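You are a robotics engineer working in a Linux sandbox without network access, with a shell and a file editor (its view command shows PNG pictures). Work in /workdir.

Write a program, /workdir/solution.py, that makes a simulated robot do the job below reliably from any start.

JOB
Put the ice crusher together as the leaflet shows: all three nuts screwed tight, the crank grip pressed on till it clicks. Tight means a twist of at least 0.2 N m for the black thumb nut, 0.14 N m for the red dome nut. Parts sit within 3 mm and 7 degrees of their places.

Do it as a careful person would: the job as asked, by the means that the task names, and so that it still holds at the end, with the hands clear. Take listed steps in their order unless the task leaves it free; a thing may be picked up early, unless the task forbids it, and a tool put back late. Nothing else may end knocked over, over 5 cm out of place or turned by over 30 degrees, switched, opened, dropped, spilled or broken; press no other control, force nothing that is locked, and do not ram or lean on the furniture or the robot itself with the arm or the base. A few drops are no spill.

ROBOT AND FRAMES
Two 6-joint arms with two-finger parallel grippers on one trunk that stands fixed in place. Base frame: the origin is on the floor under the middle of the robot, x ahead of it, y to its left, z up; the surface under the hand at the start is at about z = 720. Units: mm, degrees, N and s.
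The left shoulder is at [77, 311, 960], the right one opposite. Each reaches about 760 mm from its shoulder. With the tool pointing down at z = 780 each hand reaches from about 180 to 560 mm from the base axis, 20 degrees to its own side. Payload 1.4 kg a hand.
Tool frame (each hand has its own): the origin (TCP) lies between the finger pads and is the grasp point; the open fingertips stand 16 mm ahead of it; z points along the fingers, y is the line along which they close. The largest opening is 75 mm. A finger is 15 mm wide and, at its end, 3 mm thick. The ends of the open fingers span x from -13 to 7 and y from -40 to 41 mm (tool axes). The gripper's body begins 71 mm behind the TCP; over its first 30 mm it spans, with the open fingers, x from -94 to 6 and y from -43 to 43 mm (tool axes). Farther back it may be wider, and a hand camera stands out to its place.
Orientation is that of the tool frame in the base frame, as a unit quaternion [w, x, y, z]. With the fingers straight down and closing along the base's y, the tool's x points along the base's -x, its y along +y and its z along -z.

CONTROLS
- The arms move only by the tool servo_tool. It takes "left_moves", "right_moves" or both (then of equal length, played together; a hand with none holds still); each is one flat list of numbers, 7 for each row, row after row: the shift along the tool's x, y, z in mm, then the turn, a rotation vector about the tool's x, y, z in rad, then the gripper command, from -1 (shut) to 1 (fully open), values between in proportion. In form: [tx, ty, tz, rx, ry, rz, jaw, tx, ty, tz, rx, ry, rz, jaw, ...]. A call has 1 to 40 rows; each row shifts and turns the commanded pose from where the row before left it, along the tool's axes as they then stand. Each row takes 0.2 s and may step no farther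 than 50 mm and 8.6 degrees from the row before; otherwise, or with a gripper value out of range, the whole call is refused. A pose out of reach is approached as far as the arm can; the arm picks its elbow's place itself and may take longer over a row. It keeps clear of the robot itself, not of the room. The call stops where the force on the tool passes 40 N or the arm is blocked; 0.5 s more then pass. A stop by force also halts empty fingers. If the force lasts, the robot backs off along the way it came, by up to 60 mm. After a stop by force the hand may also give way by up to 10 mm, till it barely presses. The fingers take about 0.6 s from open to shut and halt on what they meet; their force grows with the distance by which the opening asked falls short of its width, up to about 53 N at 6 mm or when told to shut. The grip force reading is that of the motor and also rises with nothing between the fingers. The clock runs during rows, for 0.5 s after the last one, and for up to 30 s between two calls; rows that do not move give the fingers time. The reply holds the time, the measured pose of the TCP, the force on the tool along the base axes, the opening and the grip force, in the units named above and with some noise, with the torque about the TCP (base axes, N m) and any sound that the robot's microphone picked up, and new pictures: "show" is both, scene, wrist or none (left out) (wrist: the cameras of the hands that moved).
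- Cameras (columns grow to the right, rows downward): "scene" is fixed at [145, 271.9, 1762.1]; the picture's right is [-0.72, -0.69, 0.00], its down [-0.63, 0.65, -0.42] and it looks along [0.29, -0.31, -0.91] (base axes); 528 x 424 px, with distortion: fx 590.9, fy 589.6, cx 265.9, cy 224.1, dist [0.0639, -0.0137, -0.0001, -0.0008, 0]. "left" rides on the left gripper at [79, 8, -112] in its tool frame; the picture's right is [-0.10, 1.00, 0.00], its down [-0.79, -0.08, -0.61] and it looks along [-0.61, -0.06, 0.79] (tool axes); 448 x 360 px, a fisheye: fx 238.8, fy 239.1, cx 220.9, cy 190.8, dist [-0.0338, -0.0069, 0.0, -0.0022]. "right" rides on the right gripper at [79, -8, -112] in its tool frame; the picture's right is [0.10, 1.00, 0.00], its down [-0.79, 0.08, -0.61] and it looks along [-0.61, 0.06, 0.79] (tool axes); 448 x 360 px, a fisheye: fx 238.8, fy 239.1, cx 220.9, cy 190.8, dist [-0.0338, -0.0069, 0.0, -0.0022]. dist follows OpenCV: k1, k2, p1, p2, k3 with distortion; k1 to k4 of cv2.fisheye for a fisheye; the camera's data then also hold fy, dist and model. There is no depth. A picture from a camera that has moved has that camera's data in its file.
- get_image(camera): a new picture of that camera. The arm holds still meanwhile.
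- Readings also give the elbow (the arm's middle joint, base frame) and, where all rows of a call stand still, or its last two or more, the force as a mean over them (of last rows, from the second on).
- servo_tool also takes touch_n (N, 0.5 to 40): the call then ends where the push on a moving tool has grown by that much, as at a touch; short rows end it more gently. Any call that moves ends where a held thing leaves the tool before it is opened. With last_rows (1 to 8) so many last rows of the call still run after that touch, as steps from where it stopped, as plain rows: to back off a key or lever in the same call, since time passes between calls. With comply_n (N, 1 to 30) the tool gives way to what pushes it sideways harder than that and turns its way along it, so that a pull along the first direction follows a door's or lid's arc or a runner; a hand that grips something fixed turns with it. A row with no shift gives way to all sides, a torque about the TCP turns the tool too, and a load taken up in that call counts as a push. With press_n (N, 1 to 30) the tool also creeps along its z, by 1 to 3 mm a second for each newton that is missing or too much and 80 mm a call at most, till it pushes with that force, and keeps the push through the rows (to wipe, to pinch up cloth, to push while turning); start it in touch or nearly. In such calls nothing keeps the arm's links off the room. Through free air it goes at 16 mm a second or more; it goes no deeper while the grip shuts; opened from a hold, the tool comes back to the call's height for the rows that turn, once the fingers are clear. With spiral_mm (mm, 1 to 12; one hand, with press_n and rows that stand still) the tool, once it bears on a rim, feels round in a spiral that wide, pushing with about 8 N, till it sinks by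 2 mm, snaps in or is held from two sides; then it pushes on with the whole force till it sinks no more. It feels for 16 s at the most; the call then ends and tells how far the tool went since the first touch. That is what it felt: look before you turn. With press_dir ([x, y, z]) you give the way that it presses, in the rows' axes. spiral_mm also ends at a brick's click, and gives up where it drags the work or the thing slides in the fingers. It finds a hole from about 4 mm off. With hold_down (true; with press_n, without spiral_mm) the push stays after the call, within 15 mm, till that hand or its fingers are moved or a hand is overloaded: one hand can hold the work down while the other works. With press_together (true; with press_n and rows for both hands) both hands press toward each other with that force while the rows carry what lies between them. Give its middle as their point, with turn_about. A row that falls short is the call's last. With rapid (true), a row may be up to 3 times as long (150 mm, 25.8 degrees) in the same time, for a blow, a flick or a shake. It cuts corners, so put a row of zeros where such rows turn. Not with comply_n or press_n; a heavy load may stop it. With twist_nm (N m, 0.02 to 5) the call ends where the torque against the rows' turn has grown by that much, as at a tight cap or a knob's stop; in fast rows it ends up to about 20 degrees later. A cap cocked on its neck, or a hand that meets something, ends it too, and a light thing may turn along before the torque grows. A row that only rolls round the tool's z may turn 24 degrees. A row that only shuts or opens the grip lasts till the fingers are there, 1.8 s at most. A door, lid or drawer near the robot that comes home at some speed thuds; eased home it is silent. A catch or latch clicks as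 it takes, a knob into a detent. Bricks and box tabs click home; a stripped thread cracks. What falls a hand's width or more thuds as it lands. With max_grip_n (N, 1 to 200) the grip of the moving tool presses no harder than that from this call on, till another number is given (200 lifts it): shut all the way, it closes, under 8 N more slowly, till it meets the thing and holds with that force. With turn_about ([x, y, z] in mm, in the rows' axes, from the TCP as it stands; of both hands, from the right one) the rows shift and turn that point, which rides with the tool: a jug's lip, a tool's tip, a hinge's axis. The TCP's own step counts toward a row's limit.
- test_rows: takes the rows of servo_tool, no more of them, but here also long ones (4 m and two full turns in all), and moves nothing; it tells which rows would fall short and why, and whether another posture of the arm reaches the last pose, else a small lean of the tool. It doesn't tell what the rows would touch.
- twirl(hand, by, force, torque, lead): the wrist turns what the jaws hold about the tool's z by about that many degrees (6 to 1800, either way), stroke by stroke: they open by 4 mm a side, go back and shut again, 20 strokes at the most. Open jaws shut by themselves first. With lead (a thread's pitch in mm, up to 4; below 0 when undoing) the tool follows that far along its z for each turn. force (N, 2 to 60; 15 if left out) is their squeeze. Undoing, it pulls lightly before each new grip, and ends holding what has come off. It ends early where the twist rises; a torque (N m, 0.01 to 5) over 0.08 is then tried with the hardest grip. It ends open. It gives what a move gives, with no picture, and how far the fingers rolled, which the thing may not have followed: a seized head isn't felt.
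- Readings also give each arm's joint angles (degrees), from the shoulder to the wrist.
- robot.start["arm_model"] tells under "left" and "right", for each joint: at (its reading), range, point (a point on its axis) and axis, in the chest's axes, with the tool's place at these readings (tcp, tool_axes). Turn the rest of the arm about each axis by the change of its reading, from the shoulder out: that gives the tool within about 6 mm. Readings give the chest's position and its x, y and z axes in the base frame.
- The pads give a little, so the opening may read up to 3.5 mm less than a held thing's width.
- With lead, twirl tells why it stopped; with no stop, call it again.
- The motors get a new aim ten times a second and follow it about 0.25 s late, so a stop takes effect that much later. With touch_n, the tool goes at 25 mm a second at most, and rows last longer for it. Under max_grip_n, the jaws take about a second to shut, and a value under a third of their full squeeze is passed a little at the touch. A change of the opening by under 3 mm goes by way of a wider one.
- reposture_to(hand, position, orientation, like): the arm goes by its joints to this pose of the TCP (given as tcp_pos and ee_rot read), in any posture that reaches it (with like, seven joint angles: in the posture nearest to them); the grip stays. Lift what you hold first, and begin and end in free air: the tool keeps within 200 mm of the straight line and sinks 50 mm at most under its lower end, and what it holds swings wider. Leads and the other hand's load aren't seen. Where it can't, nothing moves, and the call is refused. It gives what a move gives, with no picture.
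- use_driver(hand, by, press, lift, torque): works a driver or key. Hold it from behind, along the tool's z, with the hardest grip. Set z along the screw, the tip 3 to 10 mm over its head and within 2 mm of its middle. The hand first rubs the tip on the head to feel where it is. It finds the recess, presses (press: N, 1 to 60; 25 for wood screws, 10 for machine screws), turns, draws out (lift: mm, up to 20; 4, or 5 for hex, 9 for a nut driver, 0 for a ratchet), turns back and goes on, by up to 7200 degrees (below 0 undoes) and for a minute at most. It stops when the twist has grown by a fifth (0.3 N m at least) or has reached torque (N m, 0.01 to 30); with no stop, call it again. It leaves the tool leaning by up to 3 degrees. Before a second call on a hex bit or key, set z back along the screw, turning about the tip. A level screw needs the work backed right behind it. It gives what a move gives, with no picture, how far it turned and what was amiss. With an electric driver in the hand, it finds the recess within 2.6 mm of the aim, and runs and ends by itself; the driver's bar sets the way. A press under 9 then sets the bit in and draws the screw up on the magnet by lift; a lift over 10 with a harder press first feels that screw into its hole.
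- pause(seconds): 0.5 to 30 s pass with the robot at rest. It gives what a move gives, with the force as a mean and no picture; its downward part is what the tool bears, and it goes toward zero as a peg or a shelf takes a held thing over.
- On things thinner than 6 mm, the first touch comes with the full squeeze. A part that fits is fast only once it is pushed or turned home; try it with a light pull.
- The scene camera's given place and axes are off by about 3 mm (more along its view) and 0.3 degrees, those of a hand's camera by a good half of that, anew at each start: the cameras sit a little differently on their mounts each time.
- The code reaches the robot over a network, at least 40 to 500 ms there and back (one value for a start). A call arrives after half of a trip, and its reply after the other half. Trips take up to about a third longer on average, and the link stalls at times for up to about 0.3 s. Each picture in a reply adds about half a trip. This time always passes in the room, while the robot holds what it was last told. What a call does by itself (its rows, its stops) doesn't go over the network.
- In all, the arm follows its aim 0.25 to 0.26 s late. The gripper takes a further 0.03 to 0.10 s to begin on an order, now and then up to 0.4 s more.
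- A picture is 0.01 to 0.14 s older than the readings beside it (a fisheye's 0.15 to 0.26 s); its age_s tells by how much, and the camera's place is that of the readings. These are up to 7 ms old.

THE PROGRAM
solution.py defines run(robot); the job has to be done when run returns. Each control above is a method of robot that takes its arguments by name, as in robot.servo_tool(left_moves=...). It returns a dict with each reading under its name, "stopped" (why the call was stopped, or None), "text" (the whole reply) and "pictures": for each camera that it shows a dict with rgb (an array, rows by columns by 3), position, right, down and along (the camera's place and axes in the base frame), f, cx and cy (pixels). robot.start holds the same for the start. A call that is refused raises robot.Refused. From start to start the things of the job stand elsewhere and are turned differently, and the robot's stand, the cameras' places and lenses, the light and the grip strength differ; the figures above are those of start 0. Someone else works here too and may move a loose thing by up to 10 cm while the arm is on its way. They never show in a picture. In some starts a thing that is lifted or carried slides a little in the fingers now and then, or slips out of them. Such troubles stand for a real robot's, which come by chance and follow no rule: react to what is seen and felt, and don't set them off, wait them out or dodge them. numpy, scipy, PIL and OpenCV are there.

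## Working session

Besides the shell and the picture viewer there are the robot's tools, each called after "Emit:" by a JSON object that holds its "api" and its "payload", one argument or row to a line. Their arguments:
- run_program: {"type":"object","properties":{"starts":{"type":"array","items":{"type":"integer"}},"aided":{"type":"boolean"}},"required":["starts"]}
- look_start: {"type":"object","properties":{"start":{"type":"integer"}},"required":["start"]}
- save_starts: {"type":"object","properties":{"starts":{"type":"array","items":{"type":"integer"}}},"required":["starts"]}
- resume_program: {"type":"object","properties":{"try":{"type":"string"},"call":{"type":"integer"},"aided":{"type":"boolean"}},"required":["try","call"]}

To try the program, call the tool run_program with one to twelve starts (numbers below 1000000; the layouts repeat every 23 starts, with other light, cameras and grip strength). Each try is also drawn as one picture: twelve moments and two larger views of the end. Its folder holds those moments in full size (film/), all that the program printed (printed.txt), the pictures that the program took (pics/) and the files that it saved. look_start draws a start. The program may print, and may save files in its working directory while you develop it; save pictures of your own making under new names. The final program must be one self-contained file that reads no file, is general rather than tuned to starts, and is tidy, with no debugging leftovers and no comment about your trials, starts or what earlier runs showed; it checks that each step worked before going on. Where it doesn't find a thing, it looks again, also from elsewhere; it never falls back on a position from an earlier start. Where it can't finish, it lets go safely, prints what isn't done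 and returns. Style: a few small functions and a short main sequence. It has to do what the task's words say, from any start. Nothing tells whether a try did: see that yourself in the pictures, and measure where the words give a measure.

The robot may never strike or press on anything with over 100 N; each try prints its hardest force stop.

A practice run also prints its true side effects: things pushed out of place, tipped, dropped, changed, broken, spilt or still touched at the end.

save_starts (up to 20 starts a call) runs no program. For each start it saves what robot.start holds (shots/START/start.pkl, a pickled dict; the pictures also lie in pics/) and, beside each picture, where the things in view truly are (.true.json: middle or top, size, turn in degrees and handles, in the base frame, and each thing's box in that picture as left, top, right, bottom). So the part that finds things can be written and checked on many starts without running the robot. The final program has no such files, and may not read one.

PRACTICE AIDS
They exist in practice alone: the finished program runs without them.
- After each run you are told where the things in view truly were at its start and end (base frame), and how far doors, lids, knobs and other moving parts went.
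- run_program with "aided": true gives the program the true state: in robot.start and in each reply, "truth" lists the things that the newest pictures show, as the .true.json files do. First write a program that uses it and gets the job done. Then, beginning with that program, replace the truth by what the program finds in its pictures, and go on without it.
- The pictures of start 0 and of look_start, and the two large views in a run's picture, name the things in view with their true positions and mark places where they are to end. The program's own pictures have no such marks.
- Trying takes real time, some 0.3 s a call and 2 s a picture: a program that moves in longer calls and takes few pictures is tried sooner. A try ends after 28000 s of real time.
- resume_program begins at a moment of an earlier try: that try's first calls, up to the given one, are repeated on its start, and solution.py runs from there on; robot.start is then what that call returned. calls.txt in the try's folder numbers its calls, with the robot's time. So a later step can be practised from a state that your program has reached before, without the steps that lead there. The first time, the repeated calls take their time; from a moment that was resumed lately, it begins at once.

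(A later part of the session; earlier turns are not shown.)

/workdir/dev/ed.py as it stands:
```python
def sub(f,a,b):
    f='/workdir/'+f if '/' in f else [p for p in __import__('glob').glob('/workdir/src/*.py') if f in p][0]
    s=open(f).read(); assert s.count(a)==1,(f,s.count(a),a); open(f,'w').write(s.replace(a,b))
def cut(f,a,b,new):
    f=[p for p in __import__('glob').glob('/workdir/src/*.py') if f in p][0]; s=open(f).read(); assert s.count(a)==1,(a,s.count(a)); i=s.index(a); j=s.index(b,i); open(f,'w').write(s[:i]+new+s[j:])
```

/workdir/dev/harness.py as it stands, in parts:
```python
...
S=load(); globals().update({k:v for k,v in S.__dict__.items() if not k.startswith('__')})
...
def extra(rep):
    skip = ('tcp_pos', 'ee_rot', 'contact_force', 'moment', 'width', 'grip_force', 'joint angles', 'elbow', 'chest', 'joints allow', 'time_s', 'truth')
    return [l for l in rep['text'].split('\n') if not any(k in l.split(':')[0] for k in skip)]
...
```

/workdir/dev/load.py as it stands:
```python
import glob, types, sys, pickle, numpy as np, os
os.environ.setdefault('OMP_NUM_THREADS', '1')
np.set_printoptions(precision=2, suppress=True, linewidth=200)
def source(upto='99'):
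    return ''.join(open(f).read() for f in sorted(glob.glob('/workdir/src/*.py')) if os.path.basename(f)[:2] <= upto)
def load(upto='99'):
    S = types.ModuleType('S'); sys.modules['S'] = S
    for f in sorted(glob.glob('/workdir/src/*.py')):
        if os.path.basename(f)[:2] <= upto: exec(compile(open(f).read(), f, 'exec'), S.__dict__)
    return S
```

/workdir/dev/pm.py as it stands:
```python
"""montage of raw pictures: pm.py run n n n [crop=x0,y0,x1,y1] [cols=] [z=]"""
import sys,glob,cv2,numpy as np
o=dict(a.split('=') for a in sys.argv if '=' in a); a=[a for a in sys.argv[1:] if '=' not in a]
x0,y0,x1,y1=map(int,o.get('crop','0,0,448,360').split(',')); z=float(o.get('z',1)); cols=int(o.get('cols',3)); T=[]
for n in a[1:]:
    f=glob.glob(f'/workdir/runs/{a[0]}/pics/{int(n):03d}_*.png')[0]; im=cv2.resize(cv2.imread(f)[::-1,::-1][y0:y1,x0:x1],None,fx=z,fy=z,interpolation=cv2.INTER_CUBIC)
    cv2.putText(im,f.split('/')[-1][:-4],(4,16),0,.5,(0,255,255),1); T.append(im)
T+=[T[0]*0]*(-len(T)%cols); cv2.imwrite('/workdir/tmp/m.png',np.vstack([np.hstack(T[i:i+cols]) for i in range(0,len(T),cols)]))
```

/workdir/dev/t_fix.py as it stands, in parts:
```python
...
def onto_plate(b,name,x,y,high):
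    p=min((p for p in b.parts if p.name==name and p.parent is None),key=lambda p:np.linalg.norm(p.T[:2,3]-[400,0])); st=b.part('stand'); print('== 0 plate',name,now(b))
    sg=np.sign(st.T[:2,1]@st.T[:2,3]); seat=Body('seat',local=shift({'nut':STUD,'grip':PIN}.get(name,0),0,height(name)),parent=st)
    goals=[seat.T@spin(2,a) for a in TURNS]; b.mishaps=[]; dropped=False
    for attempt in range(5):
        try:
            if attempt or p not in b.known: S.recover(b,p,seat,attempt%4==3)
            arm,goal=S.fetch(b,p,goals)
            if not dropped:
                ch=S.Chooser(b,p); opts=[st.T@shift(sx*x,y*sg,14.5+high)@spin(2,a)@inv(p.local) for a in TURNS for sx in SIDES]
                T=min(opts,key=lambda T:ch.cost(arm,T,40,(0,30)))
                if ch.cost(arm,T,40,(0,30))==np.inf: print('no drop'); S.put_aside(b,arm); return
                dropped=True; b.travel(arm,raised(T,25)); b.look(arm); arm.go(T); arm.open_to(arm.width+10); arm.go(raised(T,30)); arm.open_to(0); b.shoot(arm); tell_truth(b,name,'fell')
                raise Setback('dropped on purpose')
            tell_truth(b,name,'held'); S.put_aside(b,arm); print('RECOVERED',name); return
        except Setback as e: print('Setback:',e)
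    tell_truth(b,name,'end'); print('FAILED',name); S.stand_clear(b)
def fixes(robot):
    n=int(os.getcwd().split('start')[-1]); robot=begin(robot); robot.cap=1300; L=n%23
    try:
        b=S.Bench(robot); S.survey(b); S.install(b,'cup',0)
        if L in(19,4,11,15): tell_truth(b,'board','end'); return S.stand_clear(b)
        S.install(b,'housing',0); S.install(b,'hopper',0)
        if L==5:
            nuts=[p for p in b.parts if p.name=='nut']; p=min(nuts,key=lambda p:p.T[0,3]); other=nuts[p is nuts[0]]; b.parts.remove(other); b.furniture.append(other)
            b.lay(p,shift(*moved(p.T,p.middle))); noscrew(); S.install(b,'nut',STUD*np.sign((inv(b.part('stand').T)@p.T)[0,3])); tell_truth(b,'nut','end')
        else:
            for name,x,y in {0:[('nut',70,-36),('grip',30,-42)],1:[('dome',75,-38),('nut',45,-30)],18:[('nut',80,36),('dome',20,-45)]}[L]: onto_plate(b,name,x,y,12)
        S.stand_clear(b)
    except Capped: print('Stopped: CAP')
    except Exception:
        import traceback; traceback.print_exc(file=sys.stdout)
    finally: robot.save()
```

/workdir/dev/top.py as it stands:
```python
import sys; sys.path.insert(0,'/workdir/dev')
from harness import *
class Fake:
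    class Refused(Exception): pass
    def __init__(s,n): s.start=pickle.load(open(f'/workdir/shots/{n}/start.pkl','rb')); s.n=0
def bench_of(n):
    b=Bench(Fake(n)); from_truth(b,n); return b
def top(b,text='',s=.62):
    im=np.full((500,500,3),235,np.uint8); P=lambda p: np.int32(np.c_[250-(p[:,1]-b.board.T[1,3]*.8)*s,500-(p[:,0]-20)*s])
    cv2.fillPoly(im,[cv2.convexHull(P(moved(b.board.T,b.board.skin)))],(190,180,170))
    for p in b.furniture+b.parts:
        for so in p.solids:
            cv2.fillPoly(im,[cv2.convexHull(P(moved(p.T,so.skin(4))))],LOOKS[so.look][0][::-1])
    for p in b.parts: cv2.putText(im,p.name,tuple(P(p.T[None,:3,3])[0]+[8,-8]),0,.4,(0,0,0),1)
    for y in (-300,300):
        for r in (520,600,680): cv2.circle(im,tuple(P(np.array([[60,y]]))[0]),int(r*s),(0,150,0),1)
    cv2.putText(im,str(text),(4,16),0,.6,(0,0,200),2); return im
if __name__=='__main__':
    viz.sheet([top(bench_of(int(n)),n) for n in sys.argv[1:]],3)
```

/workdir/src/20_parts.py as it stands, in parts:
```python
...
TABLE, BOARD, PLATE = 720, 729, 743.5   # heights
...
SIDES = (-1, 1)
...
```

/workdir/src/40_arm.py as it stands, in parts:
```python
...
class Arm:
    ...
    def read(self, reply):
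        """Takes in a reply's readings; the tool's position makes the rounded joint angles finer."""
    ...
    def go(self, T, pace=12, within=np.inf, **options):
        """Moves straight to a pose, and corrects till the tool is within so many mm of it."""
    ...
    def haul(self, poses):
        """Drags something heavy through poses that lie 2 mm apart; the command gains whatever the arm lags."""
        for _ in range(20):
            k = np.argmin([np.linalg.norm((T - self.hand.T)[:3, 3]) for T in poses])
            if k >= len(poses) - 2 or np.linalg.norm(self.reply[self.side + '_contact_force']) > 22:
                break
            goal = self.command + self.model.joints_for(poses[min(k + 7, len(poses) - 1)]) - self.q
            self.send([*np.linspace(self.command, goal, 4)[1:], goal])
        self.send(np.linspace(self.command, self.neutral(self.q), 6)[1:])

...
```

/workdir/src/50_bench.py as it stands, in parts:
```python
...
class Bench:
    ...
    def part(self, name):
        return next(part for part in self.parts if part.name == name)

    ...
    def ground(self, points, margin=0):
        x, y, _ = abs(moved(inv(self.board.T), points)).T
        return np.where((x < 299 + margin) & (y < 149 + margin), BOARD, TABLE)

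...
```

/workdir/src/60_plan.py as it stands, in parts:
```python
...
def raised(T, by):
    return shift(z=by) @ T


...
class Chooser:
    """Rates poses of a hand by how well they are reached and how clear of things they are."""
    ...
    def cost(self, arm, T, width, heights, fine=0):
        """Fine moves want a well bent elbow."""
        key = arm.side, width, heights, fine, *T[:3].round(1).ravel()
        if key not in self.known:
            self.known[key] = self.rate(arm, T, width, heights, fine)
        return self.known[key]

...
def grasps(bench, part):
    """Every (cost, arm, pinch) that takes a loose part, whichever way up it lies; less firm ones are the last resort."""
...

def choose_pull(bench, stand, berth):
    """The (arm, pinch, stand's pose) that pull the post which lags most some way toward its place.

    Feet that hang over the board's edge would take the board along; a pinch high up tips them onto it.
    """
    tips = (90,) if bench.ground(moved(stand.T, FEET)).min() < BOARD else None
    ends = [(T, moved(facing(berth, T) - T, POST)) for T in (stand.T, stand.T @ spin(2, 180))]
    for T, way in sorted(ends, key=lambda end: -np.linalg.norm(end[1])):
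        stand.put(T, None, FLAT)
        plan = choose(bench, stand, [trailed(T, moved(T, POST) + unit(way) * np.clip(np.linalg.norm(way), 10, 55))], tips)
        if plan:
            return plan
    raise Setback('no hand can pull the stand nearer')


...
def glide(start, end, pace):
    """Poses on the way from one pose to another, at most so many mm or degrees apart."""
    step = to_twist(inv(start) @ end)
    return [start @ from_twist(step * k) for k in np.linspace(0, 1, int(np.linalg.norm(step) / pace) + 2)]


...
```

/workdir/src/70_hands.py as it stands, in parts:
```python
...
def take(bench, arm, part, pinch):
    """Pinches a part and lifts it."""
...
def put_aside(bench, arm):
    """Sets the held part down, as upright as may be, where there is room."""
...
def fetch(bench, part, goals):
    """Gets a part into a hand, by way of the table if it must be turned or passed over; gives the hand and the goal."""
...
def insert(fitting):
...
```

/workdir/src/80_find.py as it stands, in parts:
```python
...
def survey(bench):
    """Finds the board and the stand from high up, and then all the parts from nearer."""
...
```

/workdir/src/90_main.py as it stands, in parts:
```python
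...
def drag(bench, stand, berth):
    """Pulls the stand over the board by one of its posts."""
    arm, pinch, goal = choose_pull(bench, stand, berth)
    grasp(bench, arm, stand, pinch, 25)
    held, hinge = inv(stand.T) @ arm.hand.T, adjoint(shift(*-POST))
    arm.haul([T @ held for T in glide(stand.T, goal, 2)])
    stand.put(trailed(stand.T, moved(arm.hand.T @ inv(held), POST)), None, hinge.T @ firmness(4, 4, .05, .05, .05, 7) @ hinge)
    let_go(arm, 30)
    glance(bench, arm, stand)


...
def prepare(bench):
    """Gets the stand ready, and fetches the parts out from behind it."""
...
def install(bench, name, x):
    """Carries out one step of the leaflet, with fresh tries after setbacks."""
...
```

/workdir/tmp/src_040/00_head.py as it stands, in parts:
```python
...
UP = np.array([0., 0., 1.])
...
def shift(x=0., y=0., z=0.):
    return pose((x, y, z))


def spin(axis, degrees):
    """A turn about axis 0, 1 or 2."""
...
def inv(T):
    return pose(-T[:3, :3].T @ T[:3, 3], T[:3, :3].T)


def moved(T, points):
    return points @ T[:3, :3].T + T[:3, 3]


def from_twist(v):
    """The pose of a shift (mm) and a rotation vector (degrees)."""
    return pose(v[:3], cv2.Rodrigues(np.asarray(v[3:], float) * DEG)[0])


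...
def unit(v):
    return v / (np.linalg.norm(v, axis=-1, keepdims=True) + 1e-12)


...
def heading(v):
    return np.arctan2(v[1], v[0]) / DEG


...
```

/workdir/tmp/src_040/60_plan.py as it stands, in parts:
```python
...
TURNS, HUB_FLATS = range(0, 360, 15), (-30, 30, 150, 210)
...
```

```bash
cd /workdir; cat > tmp/e4.py <<'EOF'
import sys; sys.path.insert(0,'/workdir/dev')
from ed import *
sub('40_','''_contact_force']) > 22:''','''_contact_force']) > 25:''')
cut('60_','''def choose_pull(bench, stand, berth):''','''    ends = [''','''def overhang(bench, stand):
    """The middle of the stand's feet that hang over the board's edge, if several do."""
    off = FEET[bench.ground(moved(stand.T, FEET)) < BOARD]
    return off.mean(0) if len(off) > 1 else np.zeros(3)


def choose_pull(bench, stand, berth):
    """The (arm, pinch, stand's pose) that pull the post which lags most some way toward its place; high up to tip it."""
    tips = (90,) if overhang(bench, stand).any() else None
''')
sub('90_','''    """Pulls the stand over the board by one of its posts."""''','''    """Pulls the stand over the board by one of its posts, tipped so that no feet catch on the board's edge."""''')
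sub('90_','''    arm.haul([T @ held for T in glide(stand.T, goal, 2)])
''','''    way, out = glide(stand.T, goal, 2), overhang(bench, stand)
    tilts = [from_twist(np.r_[-out, min(k / 2, 2.5) * unit(np.cross(out, UP))]) @ shift(*out) for k in range(len(way))]
    arm.haul([T @ tilt @ held for T, tilt in zip(way, tilts[::-1])])
''')
EOF
python3 tmp/e4.py
python3 - <<'EOF'
s=open('/workdir/dev/t_fix.py').read()
s=s.replace("""            arm,goal=S.fetch(b,p,goals)
            if not dropped:
                ch=S.Chooser(b,p); opts=[st.T@shift(sx*x,y*sg,14.5+high)@spin(2,a)@inv(p.local) for a in TURNS for sx in SIDES]
                T=min(opts,key=lambda T:ch.cost(arm,T,40,(0,30)))
                if ch.cost(arm,T,40,(0,30))==np.inf: print('no drop'); S.put_aside(b,arm); return
""","""            if dropped: arm,goal=S.fetch(b,p,goals)
            else:
                ch=S.Chooser(b,p); O={}
                for c,arm,G in S.grasps(b,p): O.setdefault((arm,round(G[2,2],1)),(c,arm,G))
                c,arm,G,T=min([(c+ch.cost(arm,T,40,(0,25)),arm,G,T) for c,arm,G in O.values() for T in [st.T@shift(sx*x,y*sg,14.5+high)@spin(2,a)@G for a in TURNS for sx in SIDES]],key=lambda o:o[0])
                if c==np.inf: print('no drop'); return
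                S.take(b,arm,p,G)
""").replace("arm.go(raised(T,30))","arm.go(raised(T,25))")
s=s.replace("S.survey(b); S.install(b,'cup',0)\n        if L in(19,4,11,15): tell_truth","S.survey(b)\n        if L in(19,4,11,15): S.prepare(b); tell_truth").replace("        S.install(b,'housing',0)","        S.install(b,'cup',0); S.install(b,'housing',0)")
s=s.replace("{0:[('nut',70,-36),('grip',30,-42)],1:[('dome',75,-38),('nut',45,-30)],","{0:[('nut',78,-38),('dome',76,-38)],1:[('dome',75,-38),('nut',45,-30)],").replace("x,y,12)","x,y,6)")
open('/workdir/dev/t_fix.py','w').write(s)
EOF
cat > solution.py <<'EOF'
import sys; sys.path.insert(0,'/workdir/dev')
from t_fix import *
def run(robot): fixes(robot)
EOF
cd dev; python3 -c "
from t_fix import *
import top
b=top.bench_of(19); st=b.part('stand'); print(S.overhang(b,st), heading(st.T[:2,0]))
out=S.overhang(b,st); print(from_twist(np.r_[-out, 2.5 * unit(np.cross(out, UP))]) @ shift(*out)@np.r_[out,1]); print(from_twist(np.r_[-out*0, 2.5 * unit(np.cross(out*0, UP))]))
"
```

```text
[-82.   0.   0.] -174.0
[-81.84   0.     7.15   1.  ]
[[ 1.  0.  0.  0.]
 [ 0.  1.  0. -0.]
 [ 0.  0.  1. -0.]
 [ 0.  0.  0.  1.]]
```

Emit:
{"api": "run_program", "payload": {
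  "starts": [1035,1031,1077,1100],
  "aided": true
}}

```text
start 1035: the program ran to its end; ended at 615 s after 271 calls; force stops 0; side effects: none; picture: runs/043_start1035/film.png
truly, at the start (base frame, mm): crusher stand middle [482.0, 14.0, 803.0], turned -90.0 degrees; steel catch cup middle [540.0, 184.0, 763.0], turned 3.0 degrees; red mill housing middle [467.0, 259.0, 792.0], turned 0.0 degrees; brass bush middle [618.0, 175.0, 726.0], turned -36.0 degrees; toothed ring middle [326.0, 73.0, 748.0], turned 4.0 degrees; toothed rotor middle [596.0, 11.0, 769.0], turned -100.0 degrees; white hopper middle [467.0, -231.0, 754.0], turned 0.0 degrees; blue hopper lid middle [347.0, -151.0, 741.0], turned -180.0 degrees; crank arm middle [263.0, -52.0, 738.0], turned 124.0 degrees; black thumb nut middle [333.0, -17.0, 736.0], turned -151.0 degrees; black thumb nut middle [427.0, 160.0, 736.0], turned 49.0 degrees; red dome nut middle [236.0, -173.0, 730.0], turned 64.0 degrees; black crank grip middle [587.0, 120.0, 737.0], turned -174.0 degrees; crusher parts board middle [422.0, 14.0, 724.0], turned -90.0 degrees; leaflet middle [746.0, -70.0, 853.0], turned -91.0 degrees; folded teal t-shirt middle [402.0, -484.0, 749.0], turned 1.0 degrees
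truly, at the end (base frame, mm): crusher stand middle [483.0, 15.0, 803.0], turned -90.0 degrees; steel catch cup middle [484.0, 15.0, 779.0], turned 4.0 degrees; red mill housing middle [483.0, 15.0, 882.0], turned -90.0 degrees; toothed ring middle [326.0, 73.0, 748.0], turned 4.0 degrees; toothed rotor middle [596.0, 11.0, 769.0], turned -100.0 degrees; white hopper middle [484.0, 15.0, 878.0], turned 90.0 degrees; blue hopper lid middle [347.0, -151.0, 741.0], turned -180.0 degrees; crank arm middle [263.0, -52.0, 738.0], turned 124.0 degrees; black thumb nut middle [341.0, -17.0, 736.0], turned -121.0 degrees; red dome nut middle [306.0, 20.0, 739.0], turned 63.0 degrees; folded teal t-shirt middle [402.0, -484.0, 749.0], turned 1.0 degrees; folded teal t-shirt middle [397.0, -467.0, 729.0], turned -1.0 degrees; teal t-shirt middle [490.0, 479.0, 734.0]

start 1031: the program ran to its end; ended at 223 s after 99 calls; force stops 0; side effects: none; picture: runs/043_start1031/film.png
truly, at the start (base frame, mm): crusher stand middle [644.0, 1.0, 801.0], turned -174.0 degrees; steel catch cup middle [663.0, 171.0, 763.0], turned 56.0 degrees; red mill housing middle [567.0, 259.0, 792.0], turned 0.0 degrees; brass bush middle [353.0, 105.0, 726.0], turned 144.0 degrees; toothed ring middle [429.0, 259.0, 748.0], turned -81.0 degrees; toothed rotor middle [456.0, 122.0, 778.0], turned 56.0 degrees; white hopper middle [567.0, -231.0, 754.0], turned 0.0 degrees; blue hopper lid middle [447.0, -151.0, 741.0], turned 180.0 degrees; crank arm middle [465.0, 24.0, 740.0], turned 155.0 degrees; black thumb nut middle [506.0, -39.0, 736.0], turned -75.0 degrees; black thumb nut middle [574.0, -109.0, 736.0], turned -44.0 degrees; red dome nut middle [457.0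, -62.0, 739.0], turned -24.0 degrees; black crank grip middle [353.0, 201.0, 737.0], turned 115.0 degrees; crusher parts board middle [522.0, 14.0, 724.0], turned -90.0 degrees; teal t-shirt middle [590.0, 478.0, 734.0]
truly, at the end (base frame, mm): crusher stand middle [644.0, 1.0, 801.0], turned -174.0 degrees; steel catch cup middle [663.0, 171.0, 763.0], turned 56.0 degrees; red mill housing middle [567.0, 259.0, 792.0], turned 0.0 degrees; toothed ring middle [429.0, 259.0, 748.0], turned -81.0 degrees; toothed rotor middle [402.0, -68.0, 778.0], turned 41.0 degrees; white hopper middle [567.0, -231.0, 754.0], turned 0.0 degrees; blue hopper lid middle [447.0, -151.0, 741.0], turned 180.0 degrees; crank arm middle [467.0, 23.0, 740.0], turned 152.0 degrees; black thumb nut middle [401.0, 66.0, 736.0], turned -60.0 degrees; black thumb nut middle [574.0, -109.0, 736.0], turned -44.0 degrees; red dome nut middle [457.0, -62.0, 739.0], turned -24.0 degrees; black crank grip middle [353.0, 201.0, 737.0], turned 115.0 degrees; crusher parts board middle [522.0, 14.0, 724.0], turned -90.0 degrees; folded teal t-shirt middle [502.0, -485.0, 749.0], turned 1.0 degrees; folded teal t-shirt middle [497.0, -468.0, 729.0], turned -1.0 degrees; leaflet middle [870.0, -38.0, 853.0], turned -86.0 degrees

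start 1077: the program ran to its end; ended at 423 s after 184 calls; force stops 0; side effects: none; picture: runs/043_start1077/film.png
truly, at the start (base frame, mm): crusher stand middle [644.0, 1.0, 801.0], turned -174.0 degrees; steel catch cup middle [663.0, 171.0, 763.0], turned 56.0 degrees; red mill housing middle [567.0, 259.0, 792.0], turned 0.0 degrees; brass bush middle [353.0, 105.0, 726.0], turned 144.0 degrees; toothed ring middle [429.0, 259.0, 748.0], turned -81.0 degrees; toothed rotor middle [456.0, 122.0, 778.0], turned 56.0 degrees; white hopper middle [567.0, -231.0, 754.0], turned 0.0 degrees; blue hopper lid middle [447.0, -151.0, 741.0], turned 180.0 degrees; crank arm middle [465.0, 24.0, 740.0], turned 155.0 degrees; black thumb nut middle [506.0, -39.0, 736.0], turned -75.0 degrees; black thumb nut middle [574.0, -109.0, 736.0], turned -44.0 degrees; red dome nut middle [457.0, -62.0, 739.0], turned -24.0 degrees; black crank grip middle [353.0, 201.0, 737.0], turned 115.0 degrees; crusher parts board middle [522.0, 14.0, 724.0], turned -90.0 degrees; teal t-shirt middle [590.0, 478.0, 734.0]
truly, at the end (base frame, mm): crusher stand middle [513.0, 73.0, 803.0], turned -104.0 degrees; steel catch cup middle [663.0, 171.0, 763.0], turned 56.0 degrees; red mill housing middle [567.0, 259.0, 792.0], turned 0.0 degrees; brass bush middle [353.0, 105.0, 726.0], turned 144.0 degrees; toothed ring middle [429.0, 259.0, 748.0], turned -81.0 degrees; toothed rotor middle [404.0, -68.0, 778.0], turned 41.0 degrees; white hopper middle [567.0, -231.0, 754.0], turned 0.0 degrees; blue hopper lid middle [447.0, -151.0, 741.0], turned 180.0 degrees; crank arm middle [423.0, 170.0, 740.0], turned -166.0 degrees; black thumb nut middle [401.0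, 90.0, 736.0], turned -60.0 degrees; black thumb nut middle [574.0, -109.0, 736.0], turned -44.0 degrees; red dome nut middle [457.0, -62.0, 739.0], turned -24.0 degrees; black crank grip middle [353.0, 201.0, 737.0], turned 115.0 degrees; folded teal t-shirt middle [502.0, -485.0, 749.0], turned 1.0 degrees; folded teal t-shirt middle [497.0, -468.0, 729.0], turned -1.0 degrees; teal t-shirt middle [590.0, 478.0, 734.0]

start 1100: the program ran to its end; ended at 342 s after 187 calls; force stops 0; side effects: none; picture: runs/043_start1100/film.png
truly, at the start (base frame, mm): crusher stand middle [644.0, 1.0, 801.0], turned -174.0 degrees; steel catch cup middle [663.0, 171.0, 763.0], turned 56.0 degrees; red mill housing middle [567.0, 259.0, 792.0], turned 0.0 degrees; brass bush middle [353.0, 105.0, 726.0], turned 144.0 degrees; toothed ring middle [429.0, 259.0, 748.0], turned -81.0 degrees; toothed rotor middle [456.0, 122.0, 778.0], turned 56.0 degrees; white hopper middle [567.0, -231.0, 754.0], turned 0.0 degrees; blue hopper lid middle [447.0, -151.0, 741.0], turned 180.0 degrees; crank arm middle [465.0, 24.0, 740.0], turned 155.0 degrees; black thumb nut middle [506.0, -39.0, 736.0], turned -75.0 degrees; black thumb nut middle [574.0, -109.0, 736.0], turned -44.0 degrees; red dome nut middle [457.0, -62.0, 739.0], turned -24.0 degrees; black crank grip middle [353.0, 201.0, 737.0], turned 115.0 degrees; crusher parts board middle [522.0, 14.0, 724.0], turned -90.0 degrees; teal t-shirt middle [590.0, 478.0, 734.0]
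truly, at the end (base frame, mm): crusher stand middle [514.0, 73.0, 803.0], turned -106.0 degrees; steel catch cup middle [663.0, 171.0, 763.0], turned 56.0 degrees; red mill housing middle [567.0, 259.0, 792.0], turned 0.0 degrees; brass bush middle [353.0, 105.0, 726.0], turned 144.0 degrees; toothed ring middle [429.0, 259.0, 748.0], turned -81.0 degrees; toothed rotor middle [399.0, -66.0, 778.0], turned 41.0 degrees; white hopper middle [567.0, -231.0, 754.0], turned 0.0 degrees; blue hopper lid middle [447.0, -151.0, 741.0], turned 180.0 degrees; crank arm middle [401.0, 144.0, 740.0], turned 106.0 degrees; black thumb nut middle [402.0, 67.0, 736.0], turned -61.0 degrees; black thumb nut middle [574.0, -109.0, 736.0], turned -44.0 degrees; red dome nut middle [457.0, -62.0, 739.0], turned -24.0 degrees; black crank grip middle [353.0, 201.0, 737.0], turned 115.0 degrees; folded teal t-shirt middle [502.0, -485.0, 749.0], turned 1.0 degrees; folded teal t-shirt middle [497.0, -468.0, 729.0], turned -1.0 degrees; teal t-shirt middle [590.0, 478.0, 734.0]
```

```bash
cd /workdir; cp tmp/solution_040.py solution.py; for s in 1077 1100; do echo "#### $s"; grep -E "drag|hauled|Setback|TRUTH|Trace|Error" runs/043_start$s/dev.txt | cut -c1-170; done; sed -n '/take crank/,$p' runs/043_start1031/dev.txt | grep -v "^    \|File" | cut -c1-170; grep survey runs/043_start1031/dev.txt; sed -n '/take crank/,/drag/p' runs/042_start1031/dev.txt | grep -v look_over | cut -c1-170;  sed -n '/plate/,$p' runs/043_start1035/dev.txt | grep -v "look_over" | cut -c1-170
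```

```text
#### 1077
 drag c104 t242 [641.4 2.2] 6 to [505.7 62.3] 70
  hauled c121 left [-2.8 -5.4 0.6] of 50 [(6, 1), (13, 0), (14, 0), (13, 0), (15, 1), (15, 3), (10, 3), (7, 1), (2, 0)]
 drag c124 t278 [589.9 20.7] -161 to [505.7 62.3] 70
  hauled c140 left [-1.6 -14.0 -0.4] of 55 [(8, 0), (3, 0), (5, 0), (15, 0), (14, 0), (14, 0), (13, 0), (3, 0)]
 drag c143 t317 [562.8 43.7] 40 to [505.7 62.3] 70
  hauled c159 left [-1.2 -9.3 -0.7] of 54 [(4, 0), (5, 0), (6, 0), (11, 0), (10, 0), (14, 0), (12, 0), (11, 0), (2, 0)]
 drag c162 t361 [537.1 59.3] 61 to [505.7 62.3] 70
  hauled c175 left [1.2 -11.4 -0.3] of 43 [(2, 0), (3, 0), (4, 0), (9, 0), (14, 0), (13, 0), (11, 0), (1, 0)]
TRUTH end board c178 [([522, 14, 724], 0)]
#### 1100
 drag c109 t203 [639.4 2.0] 7 to [503.6 62.5] 70
  hauled c126 left [-1.6 -4.8 0.1] of 50 [(14, 0), (15, 0), (15, 0), (12, 0), (15, 2), (15, 2), (16, 2), (13, 0), (3, 0)]
 drag c129 t230 [587.9 22.5] -161 to [503.6 62.5] 70
  hauled c143 left [-1.4 -14.7 -0.5] of 55 [(2, 0), (3, 0), (4, 0), (15, 0), (14, 0), (16, 0), (13, 0), (3, 0)]
 drag c146 t262 [559.6 44.8] 40 to [503.6 62.5] 70
  hauled c159 left [-0.1 -10.2 -0.6] of 54 [(10, 0), (3, 0), (5, 0), (11, 0), (14, 0), (12, 0), (11, 0), (0, 0)]
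 drag c162 t290 [534.5 62.7] 60 to [503.6 62.5] 70
  hauled c178 left [0.3 -11.0 -2.5] of 44 [(6, 0), (2, 0), (2, 0), (2, 0), (12, 0), (12, 0), (12, 0), (13, 1), (4, 1)]
TRUTH end board c181 [([522, 14, 724], 0)]
 take crank c89 t200 left pitch 30 at [491.3 13.2 729.0] q [-38.  55.  80.  21.  20. -41.]
  look c94 t214 glance l crank sup 0.82 d[0.1 0.4 0.0 -0.0 0.0 0.3] err[-0.9 1.0 0.0] tilt 0/0 yaw 1
  look c96 t216 glance l crank sup 0.77 d[0.3 0.1 0.0 -0.0 0.0 0.1] err[-1.2 1.0 0.0] tilt 0/0 yaw 1
Traceback (most recent call last):
S.Setback: the crank has slipped out
 survey c49 t125 stand 5 cup 4 housing 2 bush 2 ring 2 rotor 1 hopper 2 nut 2 nut 2 lid 0 crank 2 dome 2 grip 4
 take crank c87 t200 left pitch 42 at [490.9 13.4 729.0] q [-30.  48. 100.  -9. -16.  16.]
  look c92 t215 glance l crank sup 0.80 d[0.8 0.3 0.0 0.0 0.0 -0.0] err[-1.7 1.7 0.0] tilt 0/0 yaw 0
  look c95 t219 glance l crank sup 0.53 d[0.0 0.2 0.0 0.0 0.0 0.1] err[-1.9 1.5 0.0] tilt 0/0 yaw 0
  look c99 t225 take l crank sup 0.35 d[0.0 -0.2 0.1 0.0 0.4 -0.2] err[-3.0 1.2 0.4] tilt 0/0 yaw 1
  width 21.3
 set_down crank c99 t225 [445.7 177.8 745.5] pitch 42
  look c102 t230 set_down l crank sup 0.54 d[0.1 -0.2 0.5 0.1 -0.0 0.0] err[-2.0 0.4 -0.4] tilt 1/2 yaw 1
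  look c110 t245 glance l crank sup 0.03 d[-0.8 -6.4 -0.2 -0.0 0.1 -7.5] err[1.1 9.4 -39.2] tilt 0/0 yaw -25
Setback: the crank is not where it should be.
  look c115 t253 glance l stand sup 0.55 d[1.0 -1.4 -0.0 0.0 0.0 0.2] err[-2.5 1.3 1.5] tilt 1/0
 search crank c115 t253
 detect crank True c124 t267 [492.4 170.7 751.8] tilt 175 best 0.66
 detect crank True c127 t276 [500.9 165.9 729.0] tilt 0 best 0.41
 search cup c127 t276
 detect cup True c136 t297 [662.1 172.0 729.5] tilt 1 best 0.68
 take crank c136 t297 left pitch 30 at [500.9 165.9 729.0] q [-20.  43. 105.   3.  11. -21.]
  look c139 t306 glance l crank sup 0.12 d[1.2 -3.9 -0.0 -0.0 0.0 -1.8] err[-13.8 12.0 1.0] tilt 90/0 yaw -46
  look c144 t312 glance l crank sup 0.05 d[-2.7 -2.7 0.0 0.0 0.0 -0.1] err[-9.4 12.3 1.0] tilt 90/0 yaw -45
Setback: the fingers missed the crank.
  look c156 t330 glance l stand sup 0.46 d[0.0 -0.5 -0.0 0.0 0.0 0.1] err[-2.5 0.9 1.5] tilt 1/0
 search crank c156 t330
 detect crank True c165 t342 [477.6 158.6 741.3] tilt 89 best 0.72
 detect crank True c168 t351 [477.5 158.8 741.4] tilt 90 best 0.75
 search cup c168 t351
 detect cup True c177 t371 [661.4 172.0 729.3] tilt 1 best 0.66
 rake crank c177 t371 [477.5 158.8 741.4]
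  look c182 t384 glance l crank sup 0.78 d[-0.3 -0.3 -0.4 -0.8 0.2 -0.5] err[-3.4 2.8 1.2] tilt 90/91 yaw -2
 search crank c189 t398
 detect crank True c202 t426 [421.8 130.1 741.4] tilt 89 best 0.54
 detect crank False c207 t443 [421.8 130.1 741.4] tilt 89 best 0.50
 detect crank True c227 t483 [475.2 154.6 729.0] tilt 0 best 0.52
 drag c227 t483 [641.4 1.9] 7 to [519.6 63.0] 70
== 0 plate nut c147 t352
 take nut c147 t352 right pitch 52 at [332.5 -19.2 729.0] q [ 49.  33. 148. -58.  -2.   2.]
  look c150 t364 glance r nut sup 0.78 d[-0.5 -0.1 0.0 0.0 0.0 0.0] err[-0.6 -1.7 0.5] tilt 0/0
  look c153 t368 glance r nut sup 0.65 d[0.1 -0.0 -0.0 -0.0 -0.0 0.0] err[-0.7 -1.9 0.5] tilt 0/0
  look c157 t375 take r nut sup 0.69 d[-0.2 -0.2 0.0 -0.0 -0.0 0.0] err[-1.4 -2.2 1.1] tilt 1/1
  width 23.2
  look c160 t379 onto_plate r
TRUTH fell nut c165 [([441, -62, 752], 0), ([427, 160, 736], 0)]
Setback: dropped on purpose
  look c172 t399 glance r stand sup 0.45 d[-0.7 0.9 0.0 0.0 -0.0 0.1] err[0.3 1.1 -0.5] tilt 0/0
 search nut c172 t399
 detect nut True c181 t413 [442.6 -62.6 743.5] tilt 0 best 0.82
 detect nut True c184 t424 [442.0 -62.5 743.5] tilt 0 best 0.81
 take nut c184 t424 right pitch 52 at [442.0 -62.5 743.5] q [ 43.  36. 127. -30. -32.  29.]
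  look c187 t436 glance r nut sup 0.73 d[1.7 0.8 0.0 -0.0 -0.0 0.0] err[2.7 0.3 -1.0] tilt 0/0
  look c192 t443 glance r nut sup 0.49 d[7.9 -1.5 0.0 -0.0 0.0 -0.0] err[8.6 -1.2 -6.0] tilt 3/0
  look c198 t454 take r nut sup 0.53 d[-0.5 1.1 0.6 -0.0 -0.1 0.0] err[8.7 1.1 -1.8] tilt 1/2
  width 23.1
TRUTH held nut c198 [([442, -62, 795], 1), ([427, 160, 736], 0)]
 set_down nut c198 t454 [343.6 -16.3 745.2] pitch 52
  look c201 t459 set_down r nut sup 0.52 d[-0.2 1.0 0.5 -0.0 0.0 0.0] err[3.9 4.8 -1.0] tilt 0/2
  look c207 t468 glance r nut sup 0.79 d[-6.3 -0.7 0.1 -0.4 -0.2 -0.0] err[0.5 -0.5 0.6] tilt 0/0
RECOVERED nut
== 0 plate dome c207 t468
 take dome c207 t468 left pitch 52 at [236.1 -176.5 720.0] q [-58.  53.  97.  -1. -47.  48.]
  look c213 t490 glance l dome sup 0.82 d[-0.1 -0.1 0.0 0.0 0.0 -0.0] err[0.0 -3.4 0.0] tilt 0/0
  look c215 t493 glance l dome sup 0.68 d[-0.1 -0.5 0.0 0.0 -0.0 0.0] err[-0.4 -3.2 0.0] tilt 0/0
  look c222 t504 take l dome sup 0.36 d[0.1 0.5 -0.3 -0.0 -0.0 0.0] err[0.2 -4.2 -0.6] tilt 0/1
  width 23.5
  look c225 t513 onto_plate l
TRUTH fell dome c230 [([445, 89, 755], 0)]
Setback: dropped on purpose
  look c239 t542 glance r stand sup 0.44 d[-1.2 0.9 0.0 0.0 -0.0 0.2] err[0.2 1.1 -0.5] tilt 0/0
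 search dome c239 t542
 detect dome True c250 t565 [444.0 90.0 743.5] tilt 0 best 0.62
 take dome c250 t565 left pitch 52 at [444.0 90.0 743.5] q [-31.  36. 133. -39.  11. -11.]
  look c253 t576 glance l dome sup 0.50 d[2.5 -2.7 0.0 -0.0 0.0 -0.0] err[1.5 -1.7 -1.5] tilt 0/0
  look c255 t579 glance l dome sup 0.32 d[1.1 -0.4 0.0 -0.0 0.0 -0.0] err[2.5 -2.0 -1.5] tilt 0/0
  look c259 t585 take l dome sup 0.26 d[-0.5 -1.1 1.6 0.0 -0.0 0.0] err[1.8 -2.6 0.1] tilt 1/1
  width 24.0
TRUTH held dome c259 [([445, 87, 801], 1)]
 set_down dome c259 t585 [302.5 13.2 748.1] pitch 42
  look c262 t594 set_down l dome sup 0.41 d[-0.3 -0.2 1.7 0.0 -0.0 0.0] err[-2.5 -6.0 -0.3] tilt 10/11
  look c267 t602 glance l dome sup 0.00 d[0.0 0.0 0.0 0.0 0.0 0.0] err[-3.3 -9.2 0.0] tilt 0/0
RECOVERED dome
```

```bash
cd /workdir; python3 - <<'EOF'
import sys; sys.path.insert(0,'/workdir/dev')
from harness import *
for run,a,z in (('042_start1031',100,111),('043_start1031',95,100)):
    for e in pickle.load(open(f'/workdir/runs/{run}/log.pkl','rb')):
        if a<=e['n']<=z:
            r=e['rep']; print(e['n'],e['call'],e['kw'] if e['call']=='servo_tool' else '',r.get('time_s'),r.get('left_tcp_pos'),r.get('left_width'),r.get('left_grip_force'),r.get('left_contact_force'),[(t['centre'],t['tilt']) for t in r.get('truth') or [] if t['name']=='crank arm'],[l[:90] for l in extra(r) if 'mean' not in l])
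    print()
EOF
ls runs/042_start1031/pics | head -3; python3 dev/pm.py 042_start1031 99 102 110 cols=3 z=1.3
```

```text
100 servo_tool {} 229.0 [453.6, 169.1, 787.8] 21.3 56.6 [-5.2, 1.4, 5.9] [([427.0, 163.0, 779.0], 1)] []
101 reposture_to  230.1 [453.8, 168.6, 788.4] 21.3 56.8 [-1.8, -0.1, 0.7] [([427.0, 163.0, 779.0], 1)] []
102 get_image  None None None None None [([427.0, 163.0, 779.0], 1)] ['']
103 servo_tool {} 232.7 [475.4, 165.5, 786.3] 21.3 57.1 [-5.1, 1.2, 14.4] [([451.0, 158.0, 779.0], 1)] []
104 servo_tool {} 234.2 [475.3, 165.4, 785.9] 21.3 56.6 [-6.6, 1.5, 15.0] [([451.0, 158.0, 779.0], 1)] []
105 servo_tool {} 235.6 [475.5, 165.4, 785.8] 21.3 56.8 [-7.0, 1.4, 15.2] [([452.0, 158.0, 779.0], 1)] []
106 servo_tool {} 237.0 [475.8, 165.4, 785.7] 21.3 57.1 [-7.1, 2.7, 16.7] [([452.0, 158.0, 779.0], 1)] []
107 servo_tool {} 241.5 [479.3, 163.1, 785.0] 21.3 57.3 [-6.4, 2.6, 19.4] [([456.0, 157.0, 779.0], 1)] []
108 servo_tool {'max_grip_n': 200} 242.7 [477.1, 165.3, 775.4] 37.2 0.1 [-2.9, 0.2, 11.2] [([450.0, 158.0, 779.0], 1)] []
109 servo_tool {} 245.0 [476.5, 167.0, 819.9] 37.3 0.1 [0.2, -1.2, -4.1] [([449.0, 158.0, 779.0], 0)] []
110 get_image  None None None None None [([449.0, 158.0, 779.0], 0)] ['']
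111 reposture_to  246.7 [476.2, 166.8, 819.1] 37.3 0.1 [-0.4, 0.3, 1.5] [([449.0, 158.0, 779.0], 0)] []

95 servo_tool {} 216.1 [489.8, 4.4, 765.6] 48.7 0.0 [0.1, -0.3, 2.8] [([465.0, 24.0, 740.0], 0)] []
96 get_image  None None None None None [([465.0, 24.0, 740.0], 0)] ['']
97 servo_tool {} 218.6 [488.8, 5.1, 750.7] 48.7 0.1 [-1.8, 1.3, 2.8] [([465.0, 24.0, 740.0], 0)] []
98 servo_tool {'max_grip_n': 200} 219.8 [489.6, 5.4, 750.8] 21.6 57.5 [0.6, -1.0, 2.1] [([465.0, 22.0, 740.0], 0)] []
99 servo_tool {} 222.3 [489.6, 4.7, 792.5] 0.0 43.9 [-0.4, -0.3, 0.4] [([467.0, 23.0, 740.0], 0)] ['stopped in row 6 (left hand): the held thing left the tool; the commanded pose is now the ']

000_left.json
000_left.png
000_right.jsonTraceback (most recent call last):
  File "/workdir/dev/pm.py", line 6, in <module>
    f=glob.glob(f'/workdir/runs/{a[0]}/pics/{int(n):03d}_*.png')[0]; im=cv2.resize(cv2.imread(f)[::-1,::-1][y0:y1,x0:x1],None,fx=z,fy=z,interpolation=cv2.INTER_CUBIC)
      ~~~~~~~~~~~~~~~~~~~~~~~~~~~~~~~~~~~~~~~~~~~~~~~~~~~~~~~~~~^^^
IndexError: list index out of range
```

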